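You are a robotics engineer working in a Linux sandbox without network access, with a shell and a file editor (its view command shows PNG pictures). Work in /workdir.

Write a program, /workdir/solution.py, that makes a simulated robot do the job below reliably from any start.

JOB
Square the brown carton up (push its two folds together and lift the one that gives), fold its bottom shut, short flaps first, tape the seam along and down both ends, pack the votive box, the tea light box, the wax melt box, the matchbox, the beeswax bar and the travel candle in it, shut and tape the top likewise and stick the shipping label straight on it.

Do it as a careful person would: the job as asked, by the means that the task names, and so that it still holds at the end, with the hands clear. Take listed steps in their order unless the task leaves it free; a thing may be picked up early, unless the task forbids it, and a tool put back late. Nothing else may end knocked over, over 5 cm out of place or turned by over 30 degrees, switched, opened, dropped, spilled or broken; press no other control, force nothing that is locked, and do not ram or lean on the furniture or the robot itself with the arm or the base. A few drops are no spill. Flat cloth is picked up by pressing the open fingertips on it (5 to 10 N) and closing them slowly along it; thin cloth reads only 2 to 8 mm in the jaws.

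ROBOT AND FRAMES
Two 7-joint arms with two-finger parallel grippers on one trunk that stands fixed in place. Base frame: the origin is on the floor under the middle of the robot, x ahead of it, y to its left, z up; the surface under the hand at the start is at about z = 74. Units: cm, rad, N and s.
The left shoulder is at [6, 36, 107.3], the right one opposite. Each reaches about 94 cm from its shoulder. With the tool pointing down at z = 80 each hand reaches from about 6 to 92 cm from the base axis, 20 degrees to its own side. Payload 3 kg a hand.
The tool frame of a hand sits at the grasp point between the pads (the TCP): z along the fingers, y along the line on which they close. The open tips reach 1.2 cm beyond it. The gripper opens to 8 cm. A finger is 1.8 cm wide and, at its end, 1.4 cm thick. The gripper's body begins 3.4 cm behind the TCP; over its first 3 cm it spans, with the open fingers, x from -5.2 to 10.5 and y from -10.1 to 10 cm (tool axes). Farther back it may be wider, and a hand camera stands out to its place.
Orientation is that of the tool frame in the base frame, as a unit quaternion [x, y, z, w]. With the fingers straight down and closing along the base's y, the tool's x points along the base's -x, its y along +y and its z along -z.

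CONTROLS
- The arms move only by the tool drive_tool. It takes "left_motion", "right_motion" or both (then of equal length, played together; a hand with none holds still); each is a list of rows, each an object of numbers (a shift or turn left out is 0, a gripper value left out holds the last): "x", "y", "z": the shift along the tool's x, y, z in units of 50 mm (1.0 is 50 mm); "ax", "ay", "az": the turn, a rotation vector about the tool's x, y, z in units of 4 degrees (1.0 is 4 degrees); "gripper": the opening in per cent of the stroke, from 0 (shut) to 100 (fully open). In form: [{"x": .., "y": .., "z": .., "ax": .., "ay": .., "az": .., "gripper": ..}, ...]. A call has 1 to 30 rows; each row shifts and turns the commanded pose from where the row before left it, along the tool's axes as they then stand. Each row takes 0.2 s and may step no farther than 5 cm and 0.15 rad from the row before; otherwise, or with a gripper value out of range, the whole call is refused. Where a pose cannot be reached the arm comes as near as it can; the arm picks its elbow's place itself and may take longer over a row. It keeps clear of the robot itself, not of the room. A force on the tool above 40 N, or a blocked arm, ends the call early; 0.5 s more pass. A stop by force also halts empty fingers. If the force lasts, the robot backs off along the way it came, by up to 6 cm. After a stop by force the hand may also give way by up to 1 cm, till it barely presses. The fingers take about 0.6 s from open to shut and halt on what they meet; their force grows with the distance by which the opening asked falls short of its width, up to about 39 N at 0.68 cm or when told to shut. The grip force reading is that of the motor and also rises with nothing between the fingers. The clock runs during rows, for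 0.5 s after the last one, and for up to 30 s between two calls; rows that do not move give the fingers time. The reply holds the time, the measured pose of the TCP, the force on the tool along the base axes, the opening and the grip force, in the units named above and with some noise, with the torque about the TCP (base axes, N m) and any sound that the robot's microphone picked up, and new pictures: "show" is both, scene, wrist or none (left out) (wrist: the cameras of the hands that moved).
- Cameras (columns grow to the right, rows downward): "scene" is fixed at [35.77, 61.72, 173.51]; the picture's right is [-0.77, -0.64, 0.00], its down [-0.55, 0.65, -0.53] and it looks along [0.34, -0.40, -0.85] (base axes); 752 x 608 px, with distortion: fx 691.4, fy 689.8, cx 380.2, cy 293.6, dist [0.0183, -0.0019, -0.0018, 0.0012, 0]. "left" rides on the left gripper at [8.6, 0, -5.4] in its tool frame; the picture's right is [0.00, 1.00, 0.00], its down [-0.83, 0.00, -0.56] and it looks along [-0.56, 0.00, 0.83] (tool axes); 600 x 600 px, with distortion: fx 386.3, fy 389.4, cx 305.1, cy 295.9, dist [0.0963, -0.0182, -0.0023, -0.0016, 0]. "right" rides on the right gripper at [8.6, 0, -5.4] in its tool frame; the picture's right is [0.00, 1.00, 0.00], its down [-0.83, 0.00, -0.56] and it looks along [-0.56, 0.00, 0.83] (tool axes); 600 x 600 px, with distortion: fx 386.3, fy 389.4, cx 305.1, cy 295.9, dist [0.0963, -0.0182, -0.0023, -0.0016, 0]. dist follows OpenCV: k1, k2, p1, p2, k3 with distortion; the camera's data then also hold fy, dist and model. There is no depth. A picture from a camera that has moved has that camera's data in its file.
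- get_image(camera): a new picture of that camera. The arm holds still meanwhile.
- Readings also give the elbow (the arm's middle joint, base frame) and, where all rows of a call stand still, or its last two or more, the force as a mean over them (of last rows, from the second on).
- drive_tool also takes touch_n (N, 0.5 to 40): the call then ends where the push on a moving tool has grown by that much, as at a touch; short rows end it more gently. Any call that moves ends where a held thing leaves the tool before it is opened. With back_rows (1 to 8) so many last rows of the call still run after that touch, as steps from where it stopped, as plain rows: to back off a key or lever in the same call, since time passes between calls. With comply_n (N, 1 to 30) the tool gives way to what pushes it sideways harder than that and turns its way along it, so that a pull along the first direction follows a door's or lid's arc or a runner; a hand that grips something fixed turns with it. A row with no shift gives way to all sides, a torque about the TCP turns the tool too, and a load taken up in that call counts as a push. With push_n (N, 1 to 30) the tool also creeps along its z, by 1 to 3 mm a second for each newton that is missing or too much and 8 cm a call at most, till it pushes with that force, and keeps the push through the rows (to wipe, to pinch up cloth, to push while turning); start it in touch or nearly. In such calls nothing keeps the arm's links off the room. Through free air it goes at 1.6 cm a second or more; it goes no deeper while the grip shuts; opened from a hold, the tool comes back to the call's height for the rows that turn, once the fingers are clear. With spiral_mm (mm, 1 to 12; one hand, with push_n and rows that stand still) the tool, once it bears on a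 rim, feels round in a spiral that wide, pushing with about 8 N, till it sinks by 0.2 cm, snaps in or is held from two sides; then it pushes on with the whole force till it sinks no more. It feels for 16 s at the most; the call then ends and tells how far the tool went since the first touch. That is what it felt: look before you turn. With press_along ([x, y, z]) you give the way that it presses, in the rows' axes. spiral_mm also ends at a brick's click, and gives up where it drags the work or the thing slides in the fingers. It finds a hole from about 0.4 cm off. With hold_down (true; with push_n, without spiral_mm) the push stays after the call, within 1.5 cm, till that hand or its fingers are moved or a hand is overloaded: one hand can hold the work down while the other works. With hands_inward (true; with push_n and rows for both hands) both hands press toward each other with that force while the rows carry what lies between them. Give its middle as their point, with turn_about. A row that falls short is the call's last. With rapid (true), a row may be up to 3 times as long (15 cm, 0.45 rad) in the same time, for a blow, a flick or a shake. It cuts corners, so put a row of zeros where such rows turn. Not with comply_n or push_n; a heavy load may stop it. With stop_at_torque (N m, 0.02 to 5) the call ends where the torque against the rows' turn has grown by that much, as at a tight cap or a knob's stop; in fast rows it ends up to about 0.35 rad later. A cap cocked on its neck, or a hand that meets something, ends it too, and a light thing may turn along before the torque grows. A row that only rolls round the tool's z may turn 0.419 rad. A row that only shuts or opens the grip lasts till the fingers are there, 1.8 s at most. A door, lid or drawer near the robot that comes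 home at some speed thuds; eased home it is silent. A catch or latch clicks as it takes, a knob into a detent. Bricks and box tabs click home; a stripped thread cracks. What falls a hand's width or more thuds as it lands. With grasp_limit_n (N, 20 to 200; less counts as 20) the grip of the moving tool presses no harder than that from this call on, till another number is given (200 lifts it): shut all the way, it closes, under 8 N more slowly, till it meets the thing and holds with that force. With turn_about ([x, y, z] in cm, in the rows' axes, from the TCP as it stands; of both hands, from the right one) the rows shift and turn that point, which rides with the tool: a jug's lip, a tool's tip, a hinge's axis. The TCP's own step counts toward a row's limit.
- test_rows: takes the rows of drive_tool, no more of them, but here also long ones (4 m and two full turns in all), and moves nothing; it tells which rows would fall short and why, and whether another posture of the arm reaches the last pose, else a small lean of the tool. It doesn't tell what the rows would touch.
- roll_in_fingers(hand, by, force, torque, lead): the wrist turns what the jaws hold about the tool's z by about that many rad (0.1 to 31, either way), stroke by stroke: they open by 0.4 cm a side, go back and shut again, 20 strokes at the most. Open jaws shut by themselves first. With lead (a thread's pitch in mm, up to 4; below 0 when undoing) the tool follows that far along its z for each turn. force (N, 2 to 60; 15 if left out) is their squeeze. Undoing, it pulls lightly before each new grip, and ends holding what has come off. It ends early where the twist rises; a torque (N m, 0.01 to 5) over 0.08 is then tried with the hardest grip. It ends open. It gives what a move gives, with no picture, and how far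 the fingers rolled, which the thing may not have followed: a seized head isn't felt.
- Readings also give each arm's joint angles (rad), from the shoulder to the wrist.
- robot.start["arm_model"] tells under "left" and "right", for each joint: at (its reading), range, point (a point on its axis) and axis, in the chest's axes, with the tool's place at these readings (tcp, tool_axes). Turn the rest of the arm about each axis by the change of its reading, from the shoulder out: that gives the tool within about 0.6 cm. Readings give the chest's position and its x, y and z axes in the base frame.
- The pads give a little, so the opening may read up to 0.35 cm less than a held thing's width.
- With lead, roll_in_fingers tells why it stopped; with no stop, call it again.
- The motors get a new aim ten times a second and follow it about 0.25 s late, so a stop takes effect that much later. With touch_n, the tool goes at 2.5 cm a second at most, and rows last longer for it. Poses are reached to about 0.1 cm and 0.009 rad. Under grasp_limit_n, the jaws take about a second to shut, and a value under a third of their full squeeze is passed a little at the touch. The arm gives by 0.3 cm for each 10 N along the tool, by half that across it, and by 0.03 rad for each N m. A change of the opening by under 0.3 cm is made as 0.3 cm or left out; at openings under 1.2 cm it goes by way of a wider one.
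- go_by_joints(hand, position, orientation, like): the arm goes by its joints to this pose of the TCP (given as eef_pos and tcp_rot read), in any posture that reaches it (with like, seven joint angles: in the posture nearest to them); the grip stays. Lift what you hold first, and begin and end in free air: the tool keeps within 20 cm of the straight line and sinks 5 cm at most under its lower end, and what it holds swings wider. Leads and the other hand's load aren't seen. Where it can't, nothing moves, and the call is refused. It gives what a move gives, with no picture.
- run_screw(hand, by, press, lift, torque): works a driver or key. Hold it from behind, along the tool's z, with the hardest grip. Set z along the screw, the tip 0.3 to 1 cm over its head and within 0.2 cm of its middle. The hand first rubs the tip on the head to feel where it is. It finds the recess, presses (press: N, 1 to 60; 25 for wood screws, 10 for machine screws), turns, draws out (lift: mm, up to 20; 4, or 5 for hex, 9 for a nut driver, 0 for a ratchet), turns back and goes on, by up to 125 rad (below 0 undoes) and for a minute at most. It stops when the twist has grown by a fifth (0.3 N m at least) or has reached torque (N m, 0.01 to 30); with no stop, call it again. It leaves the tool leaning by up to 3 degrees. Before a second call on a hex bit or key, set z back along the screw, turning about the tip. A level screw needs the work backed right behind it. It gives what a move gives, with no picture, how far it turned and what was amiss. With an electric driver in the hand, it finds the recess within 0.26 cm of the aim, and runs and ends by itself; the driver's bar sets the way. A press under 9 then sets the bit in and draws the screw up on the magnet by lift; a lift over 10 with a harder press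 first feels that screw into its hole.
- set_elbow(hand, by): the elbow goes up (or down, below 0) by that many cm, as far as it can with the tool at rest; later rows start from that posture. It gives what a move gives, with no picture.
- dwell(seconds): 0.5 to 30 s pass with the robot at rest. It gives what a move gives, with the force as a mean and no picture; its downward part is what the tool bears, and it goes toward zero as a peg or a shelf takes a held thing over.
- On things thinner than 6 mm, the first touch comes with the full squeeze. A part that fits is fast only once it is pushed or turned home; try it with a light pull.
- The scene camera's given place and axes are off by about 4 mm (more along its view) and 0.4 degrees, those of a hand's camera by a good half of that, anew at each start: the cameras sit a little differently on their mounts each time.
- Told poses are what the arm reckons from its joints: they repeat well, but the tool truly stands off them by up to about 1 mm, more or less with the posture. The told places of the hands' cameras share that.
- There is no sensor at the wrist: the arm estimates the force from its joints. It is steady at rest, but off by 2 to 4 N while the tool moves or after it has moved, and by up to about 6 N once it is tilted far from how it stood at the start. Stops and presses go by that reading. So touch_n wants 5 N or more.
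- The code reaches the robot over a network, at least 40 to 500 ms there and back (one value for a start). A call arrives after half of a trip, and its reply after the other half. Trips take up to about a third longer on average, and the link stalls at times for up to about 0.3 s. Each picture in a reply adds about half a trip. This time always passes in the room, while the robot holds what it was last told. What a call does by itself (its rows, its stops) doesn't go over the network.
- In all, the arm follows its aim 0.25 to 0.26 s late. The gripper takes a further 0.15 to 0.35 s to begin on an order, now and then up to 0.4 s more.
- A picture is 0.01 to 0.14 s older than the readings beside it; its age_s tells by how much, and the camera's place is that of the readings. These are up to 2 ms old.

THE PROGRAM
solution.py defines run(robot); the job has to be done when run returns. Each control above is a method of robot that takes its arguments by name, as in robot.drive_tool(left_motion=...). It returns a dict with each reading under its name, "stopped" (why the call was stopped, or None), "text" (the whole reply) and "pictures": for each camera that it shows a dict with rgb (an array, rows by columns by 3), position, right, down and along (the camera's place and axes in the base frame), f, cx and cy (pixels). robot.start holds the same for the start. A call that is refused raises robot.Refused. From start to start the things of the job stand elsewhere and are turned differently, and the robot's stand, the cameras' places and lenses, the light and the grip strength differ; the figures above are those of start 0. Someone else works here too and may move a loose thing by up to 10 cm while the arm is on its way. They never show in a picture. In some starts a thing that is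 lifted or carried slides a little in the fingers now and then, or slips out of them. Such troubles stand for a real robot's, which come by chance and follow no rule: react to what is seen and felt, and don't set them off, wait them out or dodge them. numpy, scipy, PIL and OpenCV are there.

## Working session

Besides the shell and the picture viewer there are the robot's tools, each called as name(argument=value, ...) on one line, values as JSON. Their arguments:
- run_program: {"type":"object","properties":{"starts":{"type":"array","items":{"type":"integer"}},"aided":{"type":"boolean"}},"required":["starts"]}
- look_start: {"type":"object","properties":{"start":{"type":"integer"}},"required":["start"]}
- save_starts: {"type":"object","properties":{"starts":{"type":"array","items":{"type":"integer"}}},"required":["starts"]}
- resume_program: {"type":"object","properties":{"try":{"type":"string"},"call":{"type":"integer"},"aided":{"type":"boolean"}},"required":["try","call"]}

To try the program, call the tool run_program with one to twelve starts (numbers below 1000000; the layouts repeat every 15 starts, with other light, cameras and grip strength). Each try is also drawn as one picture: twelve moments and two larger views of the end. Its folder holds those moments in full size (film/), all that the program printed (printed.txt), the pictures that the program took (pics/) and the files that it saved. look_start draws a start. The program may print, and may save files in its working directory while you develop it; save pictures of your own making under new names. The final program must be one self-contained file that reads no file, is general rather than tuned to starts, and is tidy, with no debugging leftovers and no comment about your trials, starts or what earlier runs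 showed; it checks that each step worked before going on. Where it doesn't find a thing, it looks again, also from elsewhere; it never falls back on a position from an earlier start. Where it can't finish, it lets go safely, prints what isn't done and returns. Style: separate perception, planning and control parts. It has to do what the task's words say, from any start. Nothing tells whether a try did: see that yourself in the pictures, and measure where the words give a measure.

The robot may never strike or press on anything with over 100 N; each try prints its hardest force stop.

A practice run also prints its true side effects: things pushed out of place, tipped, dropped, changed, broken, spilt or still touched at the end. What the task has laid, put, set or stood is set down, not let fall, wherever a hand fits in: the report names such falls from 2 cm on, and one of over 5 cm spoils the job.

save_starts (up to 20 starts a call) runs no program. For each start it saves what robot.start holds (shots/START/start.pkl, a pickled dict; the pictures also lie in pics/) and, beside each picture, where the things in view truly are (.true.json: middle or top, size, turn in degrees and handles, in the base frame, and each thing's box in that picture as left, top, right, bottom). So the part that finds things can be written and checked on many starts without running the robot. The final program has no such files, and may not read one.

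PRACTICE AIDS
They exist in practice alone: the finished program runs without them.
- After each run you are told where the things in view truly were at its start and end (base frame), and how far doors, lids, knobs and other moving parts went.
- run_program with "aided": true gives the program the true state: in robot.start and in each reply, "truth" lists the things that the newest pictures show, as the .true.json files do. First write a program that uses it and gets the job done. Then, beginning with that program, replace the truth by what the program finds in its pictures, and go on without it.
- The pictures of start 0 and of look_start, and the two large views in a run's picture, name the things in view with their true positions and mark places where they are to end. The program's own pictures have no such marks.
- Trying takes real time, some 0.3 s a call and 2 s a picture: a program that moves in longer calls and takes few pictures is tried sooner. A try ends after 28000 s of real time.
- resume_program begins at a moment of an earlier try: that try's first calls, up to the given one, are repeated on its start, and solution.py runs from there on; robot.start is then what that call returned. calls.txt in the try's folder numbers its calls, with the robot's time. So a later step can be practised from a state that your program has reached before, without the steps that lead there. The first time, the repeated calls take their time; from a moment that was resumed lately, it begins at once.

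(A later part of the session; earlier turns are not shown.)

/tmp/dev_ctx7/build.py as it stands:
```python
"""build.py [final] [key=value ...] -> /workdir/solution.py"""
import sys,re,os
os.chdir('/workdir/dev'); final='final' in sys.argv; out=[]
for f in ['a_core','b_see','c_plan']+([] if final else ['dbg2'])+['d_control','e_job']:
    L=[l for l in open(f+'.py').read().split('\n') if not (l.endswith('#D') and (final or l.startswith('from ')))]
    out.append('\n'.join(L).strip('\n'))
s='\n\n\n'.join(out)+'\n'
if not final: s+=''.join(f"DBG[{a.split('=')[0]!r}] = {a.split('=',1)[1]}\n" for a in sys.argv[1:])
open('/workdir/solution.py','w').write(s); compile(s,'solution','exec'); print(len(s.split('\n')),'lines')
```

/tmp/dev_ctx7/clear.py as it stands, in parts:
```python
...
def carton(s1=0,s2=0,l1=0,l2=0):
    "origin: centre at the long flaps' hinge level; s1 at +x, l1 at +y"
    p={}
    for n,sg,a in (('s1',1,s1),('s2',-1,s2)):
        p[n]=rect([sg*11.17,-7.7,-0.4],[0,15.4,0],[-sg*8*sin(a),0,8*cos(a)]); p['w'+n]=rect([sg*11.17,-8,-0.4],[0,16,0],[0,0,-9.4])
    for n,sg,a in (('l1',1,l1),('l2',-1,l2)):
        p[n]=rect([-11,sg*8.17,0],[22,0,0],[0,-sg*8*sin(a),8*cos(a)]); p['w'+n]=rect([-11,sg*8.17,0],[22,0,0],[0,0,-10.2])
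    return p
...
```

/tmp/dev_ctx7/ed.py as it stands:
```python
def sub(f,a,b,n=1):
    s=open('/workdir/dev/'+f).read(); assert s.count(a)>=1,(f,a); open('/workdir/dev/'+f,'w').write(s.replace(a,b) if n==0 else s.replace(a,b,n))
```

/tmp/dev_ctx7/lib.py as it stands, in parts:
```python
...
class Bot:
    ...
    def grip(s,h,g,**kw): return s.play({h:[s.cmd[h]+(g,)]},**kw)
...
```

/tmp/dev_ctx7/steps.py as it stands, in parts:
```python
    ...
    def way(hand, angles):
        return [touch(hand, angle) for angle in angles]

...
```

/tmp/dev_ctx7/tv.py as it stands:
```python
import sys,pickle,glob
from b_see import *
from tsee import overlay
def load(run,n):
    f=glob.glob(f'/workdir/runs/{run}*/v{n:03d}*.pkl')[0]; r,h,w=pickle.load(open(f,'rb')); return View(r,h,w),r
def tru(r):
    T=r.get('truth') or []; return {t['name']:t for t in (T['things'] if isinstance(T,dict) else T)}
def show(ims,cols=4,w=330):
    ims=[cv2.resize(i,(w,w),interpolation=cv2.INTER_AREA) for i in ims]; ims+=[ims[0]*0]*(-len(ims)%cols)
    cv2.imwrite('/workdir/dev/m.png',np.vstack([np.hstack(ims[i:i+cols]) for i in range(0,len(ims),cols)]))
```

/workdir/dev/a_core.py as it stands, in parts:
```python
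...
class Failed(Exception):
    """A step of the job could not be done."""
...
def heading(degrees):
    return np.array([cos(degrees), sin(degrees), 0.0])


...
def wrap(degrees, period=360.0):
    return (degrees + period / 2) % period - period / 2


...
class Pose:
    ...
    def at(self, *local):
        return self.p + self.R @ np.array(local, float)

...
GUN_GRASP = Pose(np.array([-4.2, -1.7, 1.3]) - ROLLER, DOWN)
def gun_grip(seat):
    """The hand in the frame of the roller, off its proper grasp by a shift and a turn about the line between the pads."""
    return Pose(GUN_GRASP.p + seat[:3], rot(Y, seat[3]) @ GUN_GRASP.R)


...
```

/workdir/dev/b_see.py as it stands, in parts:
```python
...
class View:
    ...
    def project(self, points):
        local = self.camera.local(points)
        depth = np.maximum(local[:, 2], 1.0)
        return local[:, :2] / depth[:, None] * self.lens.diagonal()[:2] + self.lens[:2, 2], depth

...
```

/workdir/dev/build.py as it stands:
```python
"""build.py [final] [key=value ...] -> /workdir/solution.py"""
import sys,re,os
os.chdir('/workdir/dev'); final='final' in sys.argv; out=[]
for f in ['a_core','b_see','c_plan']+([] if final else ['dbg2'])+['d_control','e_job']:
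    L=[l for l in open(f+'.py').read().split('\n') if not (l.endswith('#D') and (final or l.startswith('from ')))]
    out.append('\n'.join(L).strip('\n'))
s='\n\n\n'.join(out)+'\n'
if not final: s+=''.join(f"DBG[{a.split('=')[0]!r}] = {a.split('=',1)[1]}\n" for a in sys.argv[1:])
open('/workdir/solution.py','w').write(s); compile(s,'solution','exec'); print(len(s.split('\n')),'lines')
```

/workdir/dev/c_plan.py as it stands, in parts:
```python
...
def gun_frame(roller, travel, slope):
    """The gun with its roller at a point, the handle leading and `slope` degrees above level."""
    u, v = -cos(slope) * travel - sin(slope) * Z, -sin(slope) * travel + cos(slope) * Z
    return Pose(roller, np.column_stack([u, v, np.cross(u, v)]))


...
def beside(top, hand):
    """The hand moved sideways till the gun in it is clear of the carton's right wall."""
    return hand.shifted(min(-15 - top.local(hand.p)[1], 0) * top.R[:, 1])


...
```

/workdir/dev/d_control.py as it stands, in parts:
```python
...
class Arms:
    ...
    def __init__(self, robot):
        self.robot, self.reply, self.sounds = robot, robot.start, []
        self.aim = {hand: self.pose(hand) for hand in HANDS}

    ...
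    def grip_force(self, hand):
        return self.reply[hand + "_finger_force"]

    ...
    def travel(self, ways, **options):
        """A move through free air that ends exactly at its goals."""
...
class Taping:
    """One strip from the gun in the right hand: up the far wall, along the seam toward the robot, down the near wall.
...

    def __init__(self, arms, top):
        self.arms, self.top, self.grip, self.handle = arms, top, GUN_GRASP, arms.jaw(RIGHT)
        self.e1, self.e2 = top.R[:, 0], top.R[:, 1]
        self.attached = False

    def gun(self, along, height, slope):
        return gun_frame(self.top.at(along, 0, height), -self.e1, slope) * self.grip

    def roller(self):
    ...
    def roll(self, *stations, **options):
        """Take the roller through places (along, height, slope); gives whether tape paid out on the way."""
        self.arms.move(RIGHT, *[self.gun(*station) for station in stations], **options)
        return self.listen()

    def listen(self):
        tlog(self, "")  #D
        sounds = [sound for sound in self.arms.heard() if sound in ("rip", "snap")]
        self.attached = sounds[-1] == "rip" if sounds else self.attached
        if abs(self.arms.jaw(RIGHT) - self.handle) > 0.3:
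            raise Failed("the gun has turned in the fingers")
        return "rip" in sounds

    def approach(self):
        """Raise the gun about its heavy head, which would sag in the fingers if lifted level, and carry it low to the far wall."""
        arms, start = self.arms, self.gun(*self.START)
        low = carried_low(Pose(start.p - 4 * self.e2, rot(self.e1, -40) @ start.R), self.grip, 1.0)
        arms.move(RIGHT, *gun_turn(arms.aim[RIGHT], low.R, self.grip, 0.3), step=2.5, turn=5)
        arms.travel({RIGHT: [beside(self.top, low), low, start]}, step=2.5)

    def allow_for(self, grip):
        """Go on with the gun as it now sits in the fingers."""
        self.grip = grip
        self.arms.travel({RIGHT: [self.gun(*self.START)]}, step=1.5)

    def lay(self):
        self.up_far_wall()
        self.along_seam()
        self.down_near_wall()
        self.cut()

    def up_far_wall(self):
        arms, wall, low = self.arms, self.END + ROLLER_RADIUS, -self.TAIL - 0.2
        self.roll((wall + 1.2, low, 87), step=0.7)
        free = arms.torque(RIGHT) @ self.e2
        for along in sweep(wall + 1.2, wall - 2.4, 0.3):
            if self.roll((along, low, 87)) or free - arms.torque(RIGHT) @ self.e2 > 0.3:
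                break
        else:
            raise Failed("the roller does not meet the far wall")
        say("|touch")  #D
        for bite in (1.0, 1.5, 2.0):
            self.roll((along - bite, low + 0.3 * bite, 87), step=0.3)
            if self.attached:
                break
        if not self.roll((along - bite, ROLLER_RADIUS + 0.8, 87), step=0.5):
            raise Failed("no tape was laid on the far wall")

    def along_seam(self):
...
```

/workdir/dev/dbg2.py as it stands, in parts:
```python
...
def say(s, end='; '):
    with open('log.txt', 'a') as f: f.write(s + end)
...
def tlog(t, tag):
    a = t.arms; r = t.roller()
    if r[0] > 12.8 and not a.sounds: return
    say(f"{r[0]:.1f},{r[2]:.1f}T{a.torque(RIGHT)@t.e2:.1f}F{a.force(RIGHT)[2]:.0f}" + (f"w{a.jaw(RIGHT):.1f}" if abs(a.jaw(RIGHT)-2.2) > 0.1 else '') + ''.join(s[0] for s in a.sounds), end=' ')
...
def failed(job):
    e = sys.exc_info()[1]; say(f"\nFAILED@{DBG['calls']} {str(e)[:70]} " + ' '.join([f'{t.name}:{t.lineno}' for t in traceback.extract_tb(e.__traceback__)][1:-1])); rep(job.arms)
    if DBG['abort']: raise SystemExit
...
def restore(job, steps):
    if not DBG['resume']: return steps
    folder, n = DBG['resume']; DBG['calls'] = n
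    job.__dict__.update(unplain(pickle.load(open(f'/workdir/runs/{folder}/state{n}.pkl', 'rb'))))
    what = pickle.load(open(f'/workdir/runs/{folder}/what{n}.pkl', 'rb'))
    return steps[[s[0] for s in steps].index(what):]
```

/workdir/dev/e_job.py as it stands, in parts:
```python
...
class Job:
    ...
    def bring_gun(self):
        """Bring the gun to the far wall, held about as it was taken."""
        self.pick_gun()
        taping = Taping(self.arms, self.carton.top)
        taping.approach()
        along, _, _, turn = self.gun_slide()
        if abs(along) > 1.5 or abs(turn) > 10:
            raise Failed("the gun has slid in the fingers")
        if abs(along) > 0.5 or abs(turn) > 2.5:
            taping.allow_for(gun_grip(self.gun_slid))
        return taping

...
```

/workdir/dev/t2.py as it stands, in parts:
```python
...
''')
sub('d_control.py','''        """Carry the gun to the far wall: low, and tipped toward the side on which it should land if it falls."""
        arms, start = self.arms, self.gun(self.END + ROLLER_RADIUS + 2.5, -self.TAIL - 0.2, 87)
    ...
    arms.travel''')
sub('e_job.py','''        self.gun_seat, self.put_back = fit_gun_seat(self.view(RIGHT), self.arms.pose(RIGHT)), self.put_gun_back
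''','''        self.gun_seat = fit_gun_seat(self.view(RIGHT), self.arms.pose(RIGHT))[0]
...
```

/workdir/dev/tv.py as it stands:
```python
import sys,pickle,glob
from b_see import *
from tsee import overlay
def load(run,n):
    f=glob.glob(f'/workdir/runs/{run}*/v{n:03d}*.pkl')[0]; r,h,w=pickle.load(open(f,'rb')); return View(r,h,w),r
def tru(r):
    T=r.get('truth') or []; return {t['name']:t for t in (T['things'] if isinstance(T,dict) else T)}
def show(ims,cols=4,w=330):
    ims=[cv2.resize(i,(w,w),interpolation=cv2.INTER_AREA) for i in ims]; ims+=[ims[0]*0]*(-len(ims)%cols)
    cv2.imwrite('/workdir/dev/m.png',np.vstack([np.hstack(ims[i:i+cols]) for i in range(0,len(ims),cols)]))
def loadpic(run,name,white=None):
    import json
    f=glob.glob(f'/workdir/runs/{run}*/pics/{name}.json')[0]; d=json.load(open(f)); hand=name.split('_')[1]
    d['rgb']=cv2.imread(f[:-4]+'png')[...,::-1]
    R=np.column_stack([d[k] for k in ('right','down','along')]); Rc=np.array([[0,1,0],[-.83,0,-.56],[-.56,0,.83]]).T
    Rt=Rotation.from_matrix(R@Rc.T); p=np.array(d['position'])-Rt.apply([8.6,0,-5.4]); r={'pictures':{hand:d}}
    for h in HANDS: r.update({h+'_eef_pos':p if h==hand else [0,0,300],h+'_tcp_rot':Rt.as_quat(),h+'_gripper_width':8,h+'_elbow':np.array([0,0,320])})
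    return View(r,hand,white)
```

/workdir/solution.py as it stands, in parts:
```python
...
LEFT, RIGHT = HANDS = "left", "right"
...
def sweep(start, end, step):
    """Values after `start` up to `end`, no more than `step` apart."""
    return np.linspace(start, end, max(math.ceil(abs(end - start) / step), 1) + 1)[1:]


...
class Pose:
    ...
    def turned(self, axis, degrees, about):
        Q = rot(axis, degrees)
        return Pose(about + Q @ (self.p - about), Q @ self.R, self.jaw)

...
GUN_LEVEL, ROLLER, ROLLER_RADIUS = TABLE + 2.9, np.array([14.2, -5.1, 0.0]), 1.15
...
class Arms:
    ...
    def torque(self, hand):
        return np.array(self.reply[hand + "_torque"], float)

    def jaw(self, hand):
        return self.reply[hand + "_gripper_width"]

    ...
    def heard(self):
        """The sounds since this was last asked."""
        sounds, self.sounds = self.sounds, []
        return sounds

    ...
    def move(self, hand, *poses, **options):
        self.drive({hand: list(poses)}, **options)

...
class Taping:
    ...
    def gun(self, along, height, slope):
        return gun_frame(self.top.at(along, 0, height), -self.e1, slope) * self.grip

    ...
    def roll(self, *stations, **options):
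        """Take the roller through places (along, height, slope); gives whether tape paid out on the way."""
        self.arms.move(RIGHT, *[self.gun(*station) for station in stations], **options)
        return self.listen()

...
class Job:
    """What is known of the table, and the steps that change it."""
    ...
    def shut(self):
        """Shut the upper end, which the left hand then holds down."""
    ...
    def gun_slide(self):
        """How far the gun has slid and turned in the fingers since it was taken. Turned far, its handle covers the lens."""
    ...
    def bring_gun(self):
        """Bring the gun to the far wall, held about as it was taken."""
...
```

resume_program(try="084_start29", call=170, aided=true)

```text
start 29: the program ran to its end; ended at 545 s after 104 calls; force stops 1, the hardest at 40 N; side effects: pc carton back bottom is still touched; pc carton front bottom is still touched; pc gun is still touched; picture: runs/087_start29/film.png
truly, at the start (base frame, cm): brown carton middle [70.4, 6.1, 74.2], turned -95.0 degrees; votive box middle [92.9, 16.5, 76.1], turned -93.0 degrees; brown carton inside top [65.9, 6.5, 82.3], turned -95.0 degrees; tea light box middle [68.1, 43.5, 75.7], turned 138.0 degrees; wax melt box middle [92.8, 27.8, 75.4], turned -163.0 degrees; matchbox middle [72.8, 24.3, 74.9], turned 97.0 degrees; beeswax bar middle [58.6, 44.9, 75.1], turned 101.0 degrees; travel candle middle [79.0, 42.9, 75.8], turned -14.0 degrees; shipping label middle [69.6, -45.0, 81.5], turned -87.0 degrees; brown carton back bottom flap middle [59.8, -9.0, 75.1], turned to 0.0 degrees (shut 90.0, open 0.0); brown carton right bottom flap middle [60.0, -12.0, 74.5], turned to -0.0 degrees (shut 90.0, open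 0.0); brown carton back wall middle [68.9, -9.8, 75.1], turned to 178.0 degrees (shut 90.0, open 0.0); brown carton right wall middle [68.7, -12.8, 74.5], turned to 2.0 degrees (shut 90.0, open 0.0); brown carton front bottom flap middle [61.3, 7.0, 74.2], turned to 0.0 degrees (shut 90.0, open 0.0); brown carton left bottom flap middle [61.9, 9.9, 74.8], turned to 0.0 degrees (shut 90.0, open 0.0); brown carton back top flap middle [78.0, -10.6, 75.1], turned to 0.0 degrees (shut 90.0, open 0.0)
truly, at the end (base frame, cm): brown carton middle [64.4, 14.7, 87.1], turned 170.0 degrees; votive box middle [58.2, 33.4, 76.1], turned 150.0 degrees; brown carton inside top [63.0, 6.7, 91.6], turned 170.0 degrees; tea light box middle [79.4, 38.8, 75.7], turned 116.0 degrees; wax melt box middle [74.1, 50.8, 76.8], turned 119.0 degrees; matchbox middle [72.8, 24.3, 74.9], turned 97.0 degrees; beeswax bar middle [58.6, 44.9, 75.1], turned 101.0 degrees; travel candle middle [70.2, 47.0, 75.8], turned -67.0 degrees; shipping label middle [69.6, -45.0, 81.5], turned -87.0 degrees; brown carton right bottom flap middle [55.9, 7.9, 91.8], turned to 90.0 degrees (shut 90.0, open 0.0); brown carton front bottom flap middle [63.7, 10.7, 92.2], turned to 90.3 degrees (shut 90.0, open 0.0); brown carton back bottom flap middle [62.2, 2.6, 92.2], turned to 90.3 degrees (shut 90.0, open 0.0); red tape gun middle [80.1, 3.6, 106.5], turned -18.0 degrees; brown carton right wall middle [51.9, 8.6, 87.1], turned to 89.4 degrees (shut 90.0, open 0.0); brown carton left bottom flap middle [70.0, 5.5, 91.8], turned to 90.0 degrees (shut 90.0, open 0.0); brown carton back wall middle [61.5, -1.4, 87.1], turned to 90.6 degrees (shut 90.0, open 0.0)
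truly, parts that move: brown carton back bottom flap turns from 90 (shut) to 0 (open) degrees: 0 at the start, -2.6 to 90.3 on the way, 90.3 at the end; brown carton right bottom flap turns from 90 (shut) to 0 (open) degrees: -0 at the start, -0 to 114.1 on the way, 90 at the end; brown carton back wall turns from 90 (shut) to 0 (open) degrees: 178 at the start, 45 to 178 on the way, 90.6 at the end; brown carton right wall turns from 90 (shut) to 0 (open) degrees: 2 at the start, 2 to 135 on the way, 89.4 at the end; brown carton front bottom flap turns from 90 (shut) to 0 (open) degrees: 0 at the start, -1.5 to 90.3 on the way, 90.3 at the end; brown carton left bottom flap turns from 90 (shut) to 0 (open) degrees: 0 at the start, 0 to 114.2 on the way, 90 at the end; brown carton back top flap turns from 90 (shut) to 0 (open) degrees: 0 at the start, -0.1 to 0 on the way, -0.1 at the end; brown carton left wall turns from 90 (shut) to 0 (open) degrees: 2 at the start, 2 to 95.3 on the way, 89.4 at the end
```

```bash
cd /workdir/runs; cat 087*/log.txt
```

```text
C174 62,8,0 s81; C187 62,8,-4 s87; C208 63,7,-10 s90; 
slope 87; free0.30; 12.6,-5.1T0.2F-5 12.6,-5.3T-0.0F-5 |touch; 11.7,-4.9T-0.5F-5r 11.6,-3.4T-0.4F-7 11.6,-1.9T-0.4F-6 11.6,-0.6T-0.2F-6 
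slope 83; free0.19; 12.6,-5.1T0.1F-6 12.6,-5.2T-0.1F-5 |touch; 11.8,-4.9T-0.3F-7 11.7,-3.4T-0.4F-7 11.7,-1.8T-0.4F-5 11.6,-0.5T-0.3F-6 
slope 80; free0.23; 12.6,-5.2T0.2F-5 12.6,-5.1T-0.1F-5 |touch; 11.7,-4.9T-0.5F-5 11.6,-3.4T-0.4F-7 11.6,-1.9T-0.3F-7 11.5,-0.6T-0.4F-7 
slope 76; 13.5,-5.2T0.2F-5s free0.25; 12.6,-5.2T0.4F-6 12.5,-5.1T-0.1F-6 |touch; 11.6,-4.8T-0.4F-6 11.4,-3.3T-0.2F-6r 11.4,-1.8T-0.4F-8 11.4,-0.5T-0.3F-6 
slope 80; 13.5,-5.2T0.3F-5s free0.32; 12.5,-5.2T0.4F-5 12.5,-5.2T-0.0F-7 |touch; 12.0,-4.9T-0.3F-5 12.0,-3.5T-0.3F-7 11.9,-2.0T-0.2F-6 12.0,-0.7T-0.3F-8 slide-1.8,2q1.0; 
```

```bash
cd /workdir/dev; cat > t.py <<'E'
from tv import *
ims=[]
for run,ns in (('084_start29',(347,)),('084_start27',(257,))):
  for n in ns:
    v,r=load(run,n); c=tru(r)['brown carton']; e1=heading(wrap(c['yaw'],180)); e2=np.cross(Z,e1); mid=np.array(c['centre'])-8.2*e2
    a,b=np.meshgrid(np.linspace(10,-10,500),np.linspace(8,-8,400)); P=mid-11.35*e1+a.reshape(-1,1)*e2+b.reshape(-1,1)*Z
    px=v.project(P)[0].reshape(400,500,2).astype(np.float32); ims.append(cv2.remap(np.clip(v.rgb*330,0,255).astype(np.uint8)[...,::-1].copy(),px[...,0],px[...,1],cv2.INTER_CUBIC))
cv2.imwrite('m.png',np.hstack(ims))
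E
./rp t.py; ls ../runs/087*/film
```

```text
00_42s.png
01_59s.png
02_94s.png
03_114s.png
04_145s.png
05_175s.png
06_220s.png
07_260s.png
08_323s.png
09_379s.png
10_469s.png
11_545s.png
```

View /workdir/dev/m.png

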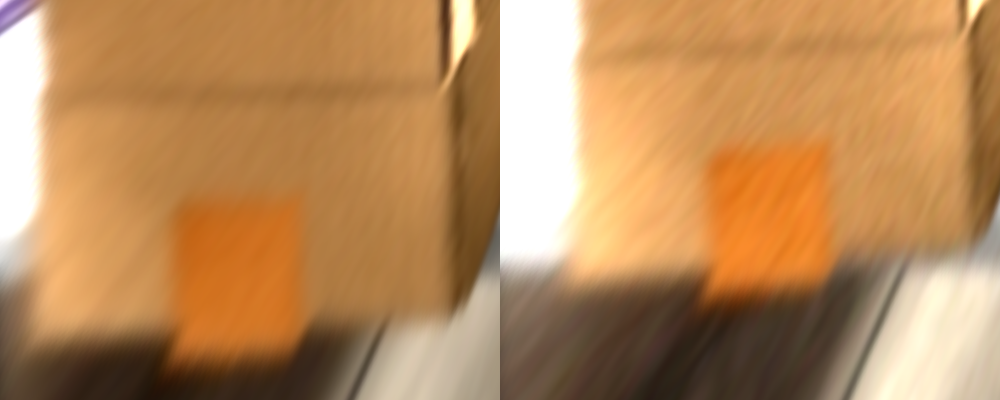

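```bash
cd /workdir/runs; for d in 084_start27 084_start23 071_start25 078_start22; do grep -o "[0-9.,TF rs-]*|touch.*|near" $d/log.txt | cut -c1-330; done; cat ../start0/pics/000_left.json | head -c 300; ls ../start0 ../shots/1 ../shots/1/pics
```

```text
 12.5,-5.2T-0.0F-3 12.2,-5.1T-0.1F-2 12.1,-5.2T-0.4F-3 |touch; 11.8,-4.9T-1.0F-3r 10.9,2.0T-0.1F-4r |top; 10.4,0.9T-0.0F-3 10.1,0.6T-0.1F-2 9.4,0.5T-0.0F-2 4.8,0.5T0.2F4r -10.1,1.1T-0.3F5rrrrr |near
 12.5,-5.1T-0.1F-3 12.3,-5.1T-0.1F-3 12.0,-5.1T-0.3F-4 12.0,-5.1T-0.5F-4 |touch; 11.5,-4.8T-1.2F-4r 10.7,2.0T-0.2F-4rr |top; 10.4,0.9T-0.1F-4 10.2,0.8T-0.1F-4 9.4,0.6T-0.1F-3 4.8,0.7T0.0F4r -10.1,1.0T-0.1F4rrrrrr |near
 12.7,-5.1T-0.5F-1 |touch; 12.3,-4.9T-1.4F-1r 11.5,2.0T-0.4F-1r |top; 10.4,1.1T-0.3F2r 10.2,1.1T-0.5F6 9.5,1.1T-0.3F6 5.0,1.1T-0.2F7r -10.2,1.1T-0.8F8rrrrr |near
 12.8,-5.3T-0.7F-3r |touch; 12.4,-4.9T-1.4F-1sr 11.5,1.9T-0.4F-1r |top; 10.6,1.3T-0.5F10r 10.2,1.3T-0.4F7 9.4,1.3T-0.3F7 5.0,1.3T-0.2F8r -10.0,1.0T-0.8F11rrrrrr |near
 12.7,-5.1T0.0F-4 12.4,-5.1T-0.1F-4 12.3,-5.1T-0.0F-6 12.2,-5.1T-0.6F-4r |touch; 11.4,-4.8T-0.9F-4 10.8,2.1T0.2F-5r |top; 10.4,1.1T0.0F-3 10.0,1.1T-0.1F-1 9.4,1.0T0.1F0r 4.9,1.0T0.2F2r -10.3,1.0T-0.1F1rrrrrr |near
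 13.6,-5.1T-0.0F-4s 12.7,-5.1T-0.0F-4 12.5,-5.1T0.1F-4 12.3,-5.1T-0.1F-4 12.3,-5.2T-0.6F-5 |touch; 11.5,-4.8T-0.8F-4r 10.9,2.1T-0.1F-5rr |top; 10.4,1.0T0.1F-4r 10.2,1.0T-0.1F0 9.4,1.0T0.1F2 4.9,1.0T0.3F0r -10.3,1.1T-0.2F3rrrrr |near
 12.5,-5.2T-0.0F-6 12.2,-5.2T-0.1F-6 12.2,-5.3T-0.4F-6 |touch; 11.6,-5.0T-0.9F-6r 11.0,2.0T-0.0F-5rr |top; 10.4,1.0T0.2F-2 10.4,1.0T0.0F2 9.4,1.0T0.2F3 4.9,1.0T0.3F2r -10.2,1.0T-0.3F4rrrrrr |near
 12.8,-5.2T-0.0F-3 12.4,-5.2T0.0F-4 12.2,-5.2T-0.1F-5 12.2,-5.2T-0.4F-5 |touch; 11.6,-4.9T-0.8F-6r 10.9,1.9T0.2F-6r |top; 10.4,1.1T0.1F2r 10.1,1.1T-0.0F4 9.3,1.1T0.1F4 4.8,1.1T0.2F5r -10.3,1.1T-0.2F4rrrrr |near
{"position": [35.83, 44.55, 107.21], "right": [-0.0014, 1.0, 0.0017], "down": [0.8267, 0.0002, 0.5626], "along": [0.5626, 0.0023, -0.8267], "f": 386.3, "cx": 305.1, "cy": 295.9, "fy": 389.4, "dist": [0.0963, -0.0182, -0.0023, -0.0016, 0], "model": "radial", "age_s": 0.024}../shots/1:
pics
start.pkl

../shots/1/pics:
000_left.json
000_left.png
000_left.true.json
000_right.json
000_right.png
000_right.true.json
000_scene.json
000_scene.png
000_scene.true.json

../start0:
pics
```

```bash
cd /workdir/dev; cat > x_wall.py <<'E'
def run(robot):
    job=Job(robot); restore(job,[("shut and tape the bottom",)]); arms=job.arms
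    job.shut(); t=job.bring_gun(); wall, low = t.END + ROLLER_RADIUS, -t.TAIL - 0.2
    def go(along,h,tw,step=0.5):
        p=t.gun(along,h,87); arms.move(RIGHT,p.turned(t.e2,tw,p.p),step=step,turn=1.5); tlog(t,''); say(f"[{h:.1f} {tw} T{arms.torque(RIGHT)@t.e2:.2f} w{arms.jaw(RIGHT):.2f} {''.join(s[0] for s in arms.heard())}]",end=' ')
    for tw in (8,12,16):
        say(f"\ntwist {tw}")
        try:
            t.roll((wall+2.5,low,87),(wall + 1.2, low, 87), step=0.7)
            free = arms.torque(RIGHT) @ t.e2; say(f"free{free:.2f}")
            for along in sweep(wall + 1.2, wall - 2.4, 0.3):
                if t.roll((along, low, 87)) or free - arms.torque(RIGHT) @ t.e2 > 0.3: break
            say("|touch")
            go(along-1,low+0.3,0,0.3); go(along-1,low+0.6,tw)
            for h in (-3.4,-2,-0.6): go(along-1,h,tw)
            go(along-1,0,0)
            t.roll((wall+2.5,0,87),step=0.7)
            job.gun_slide()
        except Failed as why:
            failed(job); break
E
sed -i 's/    if r\[0\] > 12.8 and not a.sounds: return/    if r[0] > 12.8 and not a.sounds or tag is None: return/' dbg2.py; sed -i "s/tlog(t,''); //" x_wall.py
python build.py resume="('084_start29',170)"; cat x_wall.py >> ../solution.py
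```

```text
2248 lines
```

resume_program(try="084_start29", call=170, aided=false)

```text
start 29: the program ran to its end; ended at 531 s after 92 calls; force stops 0; side effects: pc carton back bottom is still touched; pc carton front bottom is still touched; pc gun is still touched; picture: runs/088_start29/film.png
truly, at the start (base frame, cm): brown carton middle [70.4, 6.1, 74.2], turned -95.0 degrees; votive box middle [92.9, 16.5, 76.1], turned -93.0 degrees; brown carton inside top [65.9, 6.5, 82.3], turned -95.0 degrees; tea light box middle [68.1, 43.5, 75.7], turned 138.0 degrees; wax melt box middle [92.8, 27.8, 75.4], turned -163.0 degrees; matchbox middle [72.8, 24.3, 74.9], turned 97.0 degrees; beeswax bar middle [58.6, 44.9, 75.1], turned 101.0 degrees; travel candle middle [79.0, 42.9, 75.8], turned -14.0 degrees; shipping label middle [69.6, -45.0, 81.5], turned -87.0 degrees; brown carton back bottom flap middle [59.8, -9.0, 75.1], turned to 0.0 degrees (shut 90.0, open 0.0); brown carton right bottom flap middle [60.0, -12.0, 74.5], turned to -0.0 degrees (shut 90.0, open 0.0); brown carton back wall middle [68.9, -9.8, 75.1], turned to 178.0 degrees (shut 90.0, open 0.0); brown carton right wall middle [68.7, -12.8, 74.5], turned to 2.0 degrees (shut 90.0, open 0.0); brown carton front bottom flap middle [61.3, 7.0, 74.2], turned to 0.0 degrees (shut 90.0, open 0.0); brown carton left bottom flap middle [61.9, 9.9, 74.8], turned to 0.0 degrees (shut 90.0, open 0.0); brown carton back top flap middle [78.0, -10.6, 75.1], turned to 0.0 degrees (shut 90.0, open 0.0)
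truly, at the end (base frame, cm): brown carton middle [64.4, 14.9, 87.1], turned 171.0 degrees; votive box middle [58.2, 33.4, 76.1], turned 150.0 degrees; brown carton inside top [63.1, 6.8, 91.6], turned 171.0 degrees; tea light box middle [79.4, 38.8, 75.7], turned 116.0 degrees; wax melt box middle [74.1, 50.8, 76.8], turned 119.0 degrees; matchbox middle [72.8, 24.3, 74.9], turned 97.0 degrees; beeswax bar middle [58.6, 44.9, 75.1], turned 101.0 degrees; travel candle middle [70.2, 47.0, 75.8], turned -67.0 degrees; shipping label middle [69.6, -45.0, 81.5], turned -87.0 degrees; brown carton right bottom flap middle [56.0, 7.9, 91.8], turned to 90.0 degrees (shut 90.0, open 0.0); brown carton front bottom flap middle [63.7, 10.9, 92.2], turned to 90.3 degrees (shut 90.0, open 0.0); brown carton back bottom flap middle [62.2, 2.8, 92.2], turned to 90.3 degrees (shut 90.0, open 0.0); red tape gun middle [82.0, 3.3, 105.3], turned -62.0 degrees; brown carton right wall middle [51.9, 8.6, 87.1], turned to 89.2 degrees (shut 90.0, open 0.0); brown carton left bottom flap middle [70.0, 5.7, 91.8], turned to 90.0 degrees (shut 90.0, open 0.0); brown carton back wall middle [61.6, -1.2, 87.1], turned to 90.8 degrees (shut 90.0, open 0.0)
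truly, parts that move: brown carton back bottom flap turns from 90 (shut) to 0 (open) degrees: 0 at the start, -1.5 to 90.3 on the way, 90.3 at the end; brown carton right bottom flap turns from 90 (shut) to 0 (open) degrees: -0 at the start, -0 to 116.5 on the way, 90 at the end; brown carton back wall turns from 90 (shut) to 0 (open) degrees: 178 at the start, 90.3 to 178 on the way, 90.8 at the end; brown carton right wall turns from 90 (shut) to 0 (open) degrees: 2 at the start, 2 to 89.7 on the way, 89.2 at the end; brown carton front bottom flap turns from 90 (shut) to 0 (open) degrees: 0 at the start, -1.5 to 90.3 on the way, 90.3 at the end; brown carton left bottom flap turns from 90 (shut) to 0 (open) degrees: 0 at the start, 0 to 113.8 on the way, 90 at the end; brown carton back top flap turns from 90 (shut) to 0 (open) degrees: 0 at the start, -0.1 to 2 on the way, 1.4 at the end; brown carton right top flap turns from 90 (shut) to 0 (open) degrees: -0 at the start, -0 to -0 on the way, -0 at the end
```

```bash
cd /workdir/runs; cat 088*/log.txt; grep -c . 088*/calls.txt
```

```text
C@174 q0.97 62.4,7.8,-0,81,-2,-3,-0,0; C@188 q0.96 61.9,7.9,-5,87,84,-3,78,-1; C@209 q1.00 62.9,6.8,-9,89,88,90,90,88; 
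twist 8; free0.16; 12.7,-5.1T0.2F-5 12.6,-5.2T-0.1F-5 12.5,-5.2T-0.4F-6 |touch; [-4.9 0 T-0.43 w2.29 ] [-4.6 8 T-0.52 w2.54 r] [-3.4 8 T-0.53 w2.56 r] [-2.0 8 T-0.42 w2.56 r] [-0.6 8 T-0.38 w2.56 ] [0.0 0 T-0.03 w2.30 ] 
twist 12; 13.6,-5.2T0.4F-5s free0.40; 12.7,-5.1T0.4F-5 12.5,-5.2T0.2F-5 12.5,-5.2T-0.3F-6 |touch; [-4.9 0 T-0.34 w2.28 ] [-4.6 12 T-0.68 w2.70 r] [-3.4 12 T-0.68 w2.70 r] [-2.0 12 T-0.53 w2.70 ] [-0.6 12 T-0.49 w2.70 r] [0.0 0 T-0.00 w2.32 ] slide-1.9,3q1.0; 
twist 16; 13.6,-5.2T0.3F-5s free0.33; 12.5,-5.1T0.2F-5 12.5,-5.2T-0.2F-5 |touch; [-4.9 0 T-0.49 w2.27 ] [-4.6 16 T-0.63 w2.86 ] [-3.4 16 T-0.62 w2.86 r] [-2.0 16 T-0.51 w2.86 r] [-0.6 16 T-0.66 w2.86 r] [0.0 0 T0.11 w2.29 ] slide-1.9,4q1.0; 262
```

```bash
cd /workdir/dev; cat > t.py <<'E'
from ed import sub
sub('d_control.py','''    def __init__(self, arms, top):
        self.arms, self.top, self.grip, self.handle = arms, top, GUN_GRASP, arms.jaw(RIGHT)
        self.e1, self.e2 = top.R[:, 0], top.R[:, 1]
        self.attached = False

    def gun(self, along, height, slope):
        return gun_frame(self.top.at(along, 0, height), -self.e1, slope) * self.grip
''','''    def __init__(self, arms, top, slide):
        """`slide` looks at the handle and gives how far it has slid in the fingers."""
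        self.arms, self.top, self.slide = arms, top, slide
        self.grip, self.handle, self.attached = GUN_GRASP, arms.jaw(RIGHT), False
        self.e1, self.e2 = top.R[:, 0], top.R[:, 1]

    def gun(self, along, height, slope, twist=0):
        """The hand that has the roller at a place, or presses it toward the robot from there by a twist of the jaws."""
        hand = gun_frame(self.top.at(along, 0, height), -self.e1, slope) * self.grip
        return hand.turned(self.e2, twist, hand.p)
''')
sub('d_control.py','''        """Take the roller through places (along, height, slope); gives whether tape paid out on the way."""
        self.arms.move(RIGHT, *[self.gun(*station) for station in stations], **options)
        return self.listen()

    def listen(self):''','''        """Take the roller through places as for `gun`; gives whether tape paid out on the way."""
        self.arms.move(RIGHT, *[self.gun(*station) for station in stations], **options)
        return self.listen(*stations[-1][3:])

    def listen(self, twist=0):''')
sub('d_control.py','''self.handle) > 0.3:''','''self.handle) > 0.3 + twist / 20:''')
sub('d_control.py','''        arms.travel({RIGHT: [beside(self.top, low), low, start]}, step=2.5)

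    def allow_for(self, grip):
        """Go on with the gun as it now sits in the fingers."""
        self.grip = grip
        self.arms.travel({RIGHT: [self.gun(*self.START)]}, step=1.5)
''','''        arms.travel({RIGHT: [beside(self.top, low), low, start]}, step=2.5)
        self.allow_for_slide(1.5, 10)
        arms.travel({RIGHT: [self.gun(*self.START)]}, step=1.5)

    def allow_for_slide(self, farthest, steepest):
        """Go on with the gun as it now sits in the fingers, unless that is too far off."""
        slide = self.slide()
        if abs(slide[0]) > farthest or abs(slide[3]) > steepest:
            raise Failed("the gun has slid in the fingers")
        if abs(slide[0]) > 0.5 or abs(slide[3]) > 2.5:
            self.grip = gun_grip(slide)
''')
sub('d_control.py','''        for bite in (1.0, 1.5, 2.0):
            self.roll((along - bite, low + 0.3 * bite, 87), step=0.3)
            if self.attached:
                break
        if not self.roll((along - bite, ROLLER_RADIUS + 0.8, 87), step=0.5):
            raise Failed("no tape was laid on the far wall")
''','''        # Jaws bear more the farther they are twisted on the handle, which makes up for a weak grip.
        along, least = along - 1.0, np.clip(1.1 * (30 - arms.grip_force(RIGHT)), 0, 12)
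        for twist in (least, least + 2, least + 4):
            self.roll((along, low + 0.3 + (twist - least) / 12, 87, twist), step=0.3, turn=1.5)
            if self.attached:
                break
        laid = self.roll((along, -0.7, 87, twist), (along, -0.1, 87), step=0.5, turn=2)
        self.allow_for_slide(3.5, 15)
        if not (self.roll((along, ROLLER_RADIUS + 0.8, 87), step=0.5) or laid):
            raise Failed("no tape was laid on the far wall")
''')
sub('e_job.py','''        taping = Taping(self.arms, self.carton.top)
        taping.approach()
        along, _, _, turn = self.gun_slide()
        if abs(along) > 1.5 or abs(turn) > 10:
            raise Failed("the gun has slid in the fingers")
        if abs(along) > 0.5 or abs(turn) > 2.5:
            taping.allow_for(gun_grip(self.gun_slid))
        return taping''','''        taping = Taping(self.arms, self.carton.top, self.gun_slide)
        taping.approach()
        return taping''')
E
./rp t.py; python build.py
```

```text
2254 lines
```

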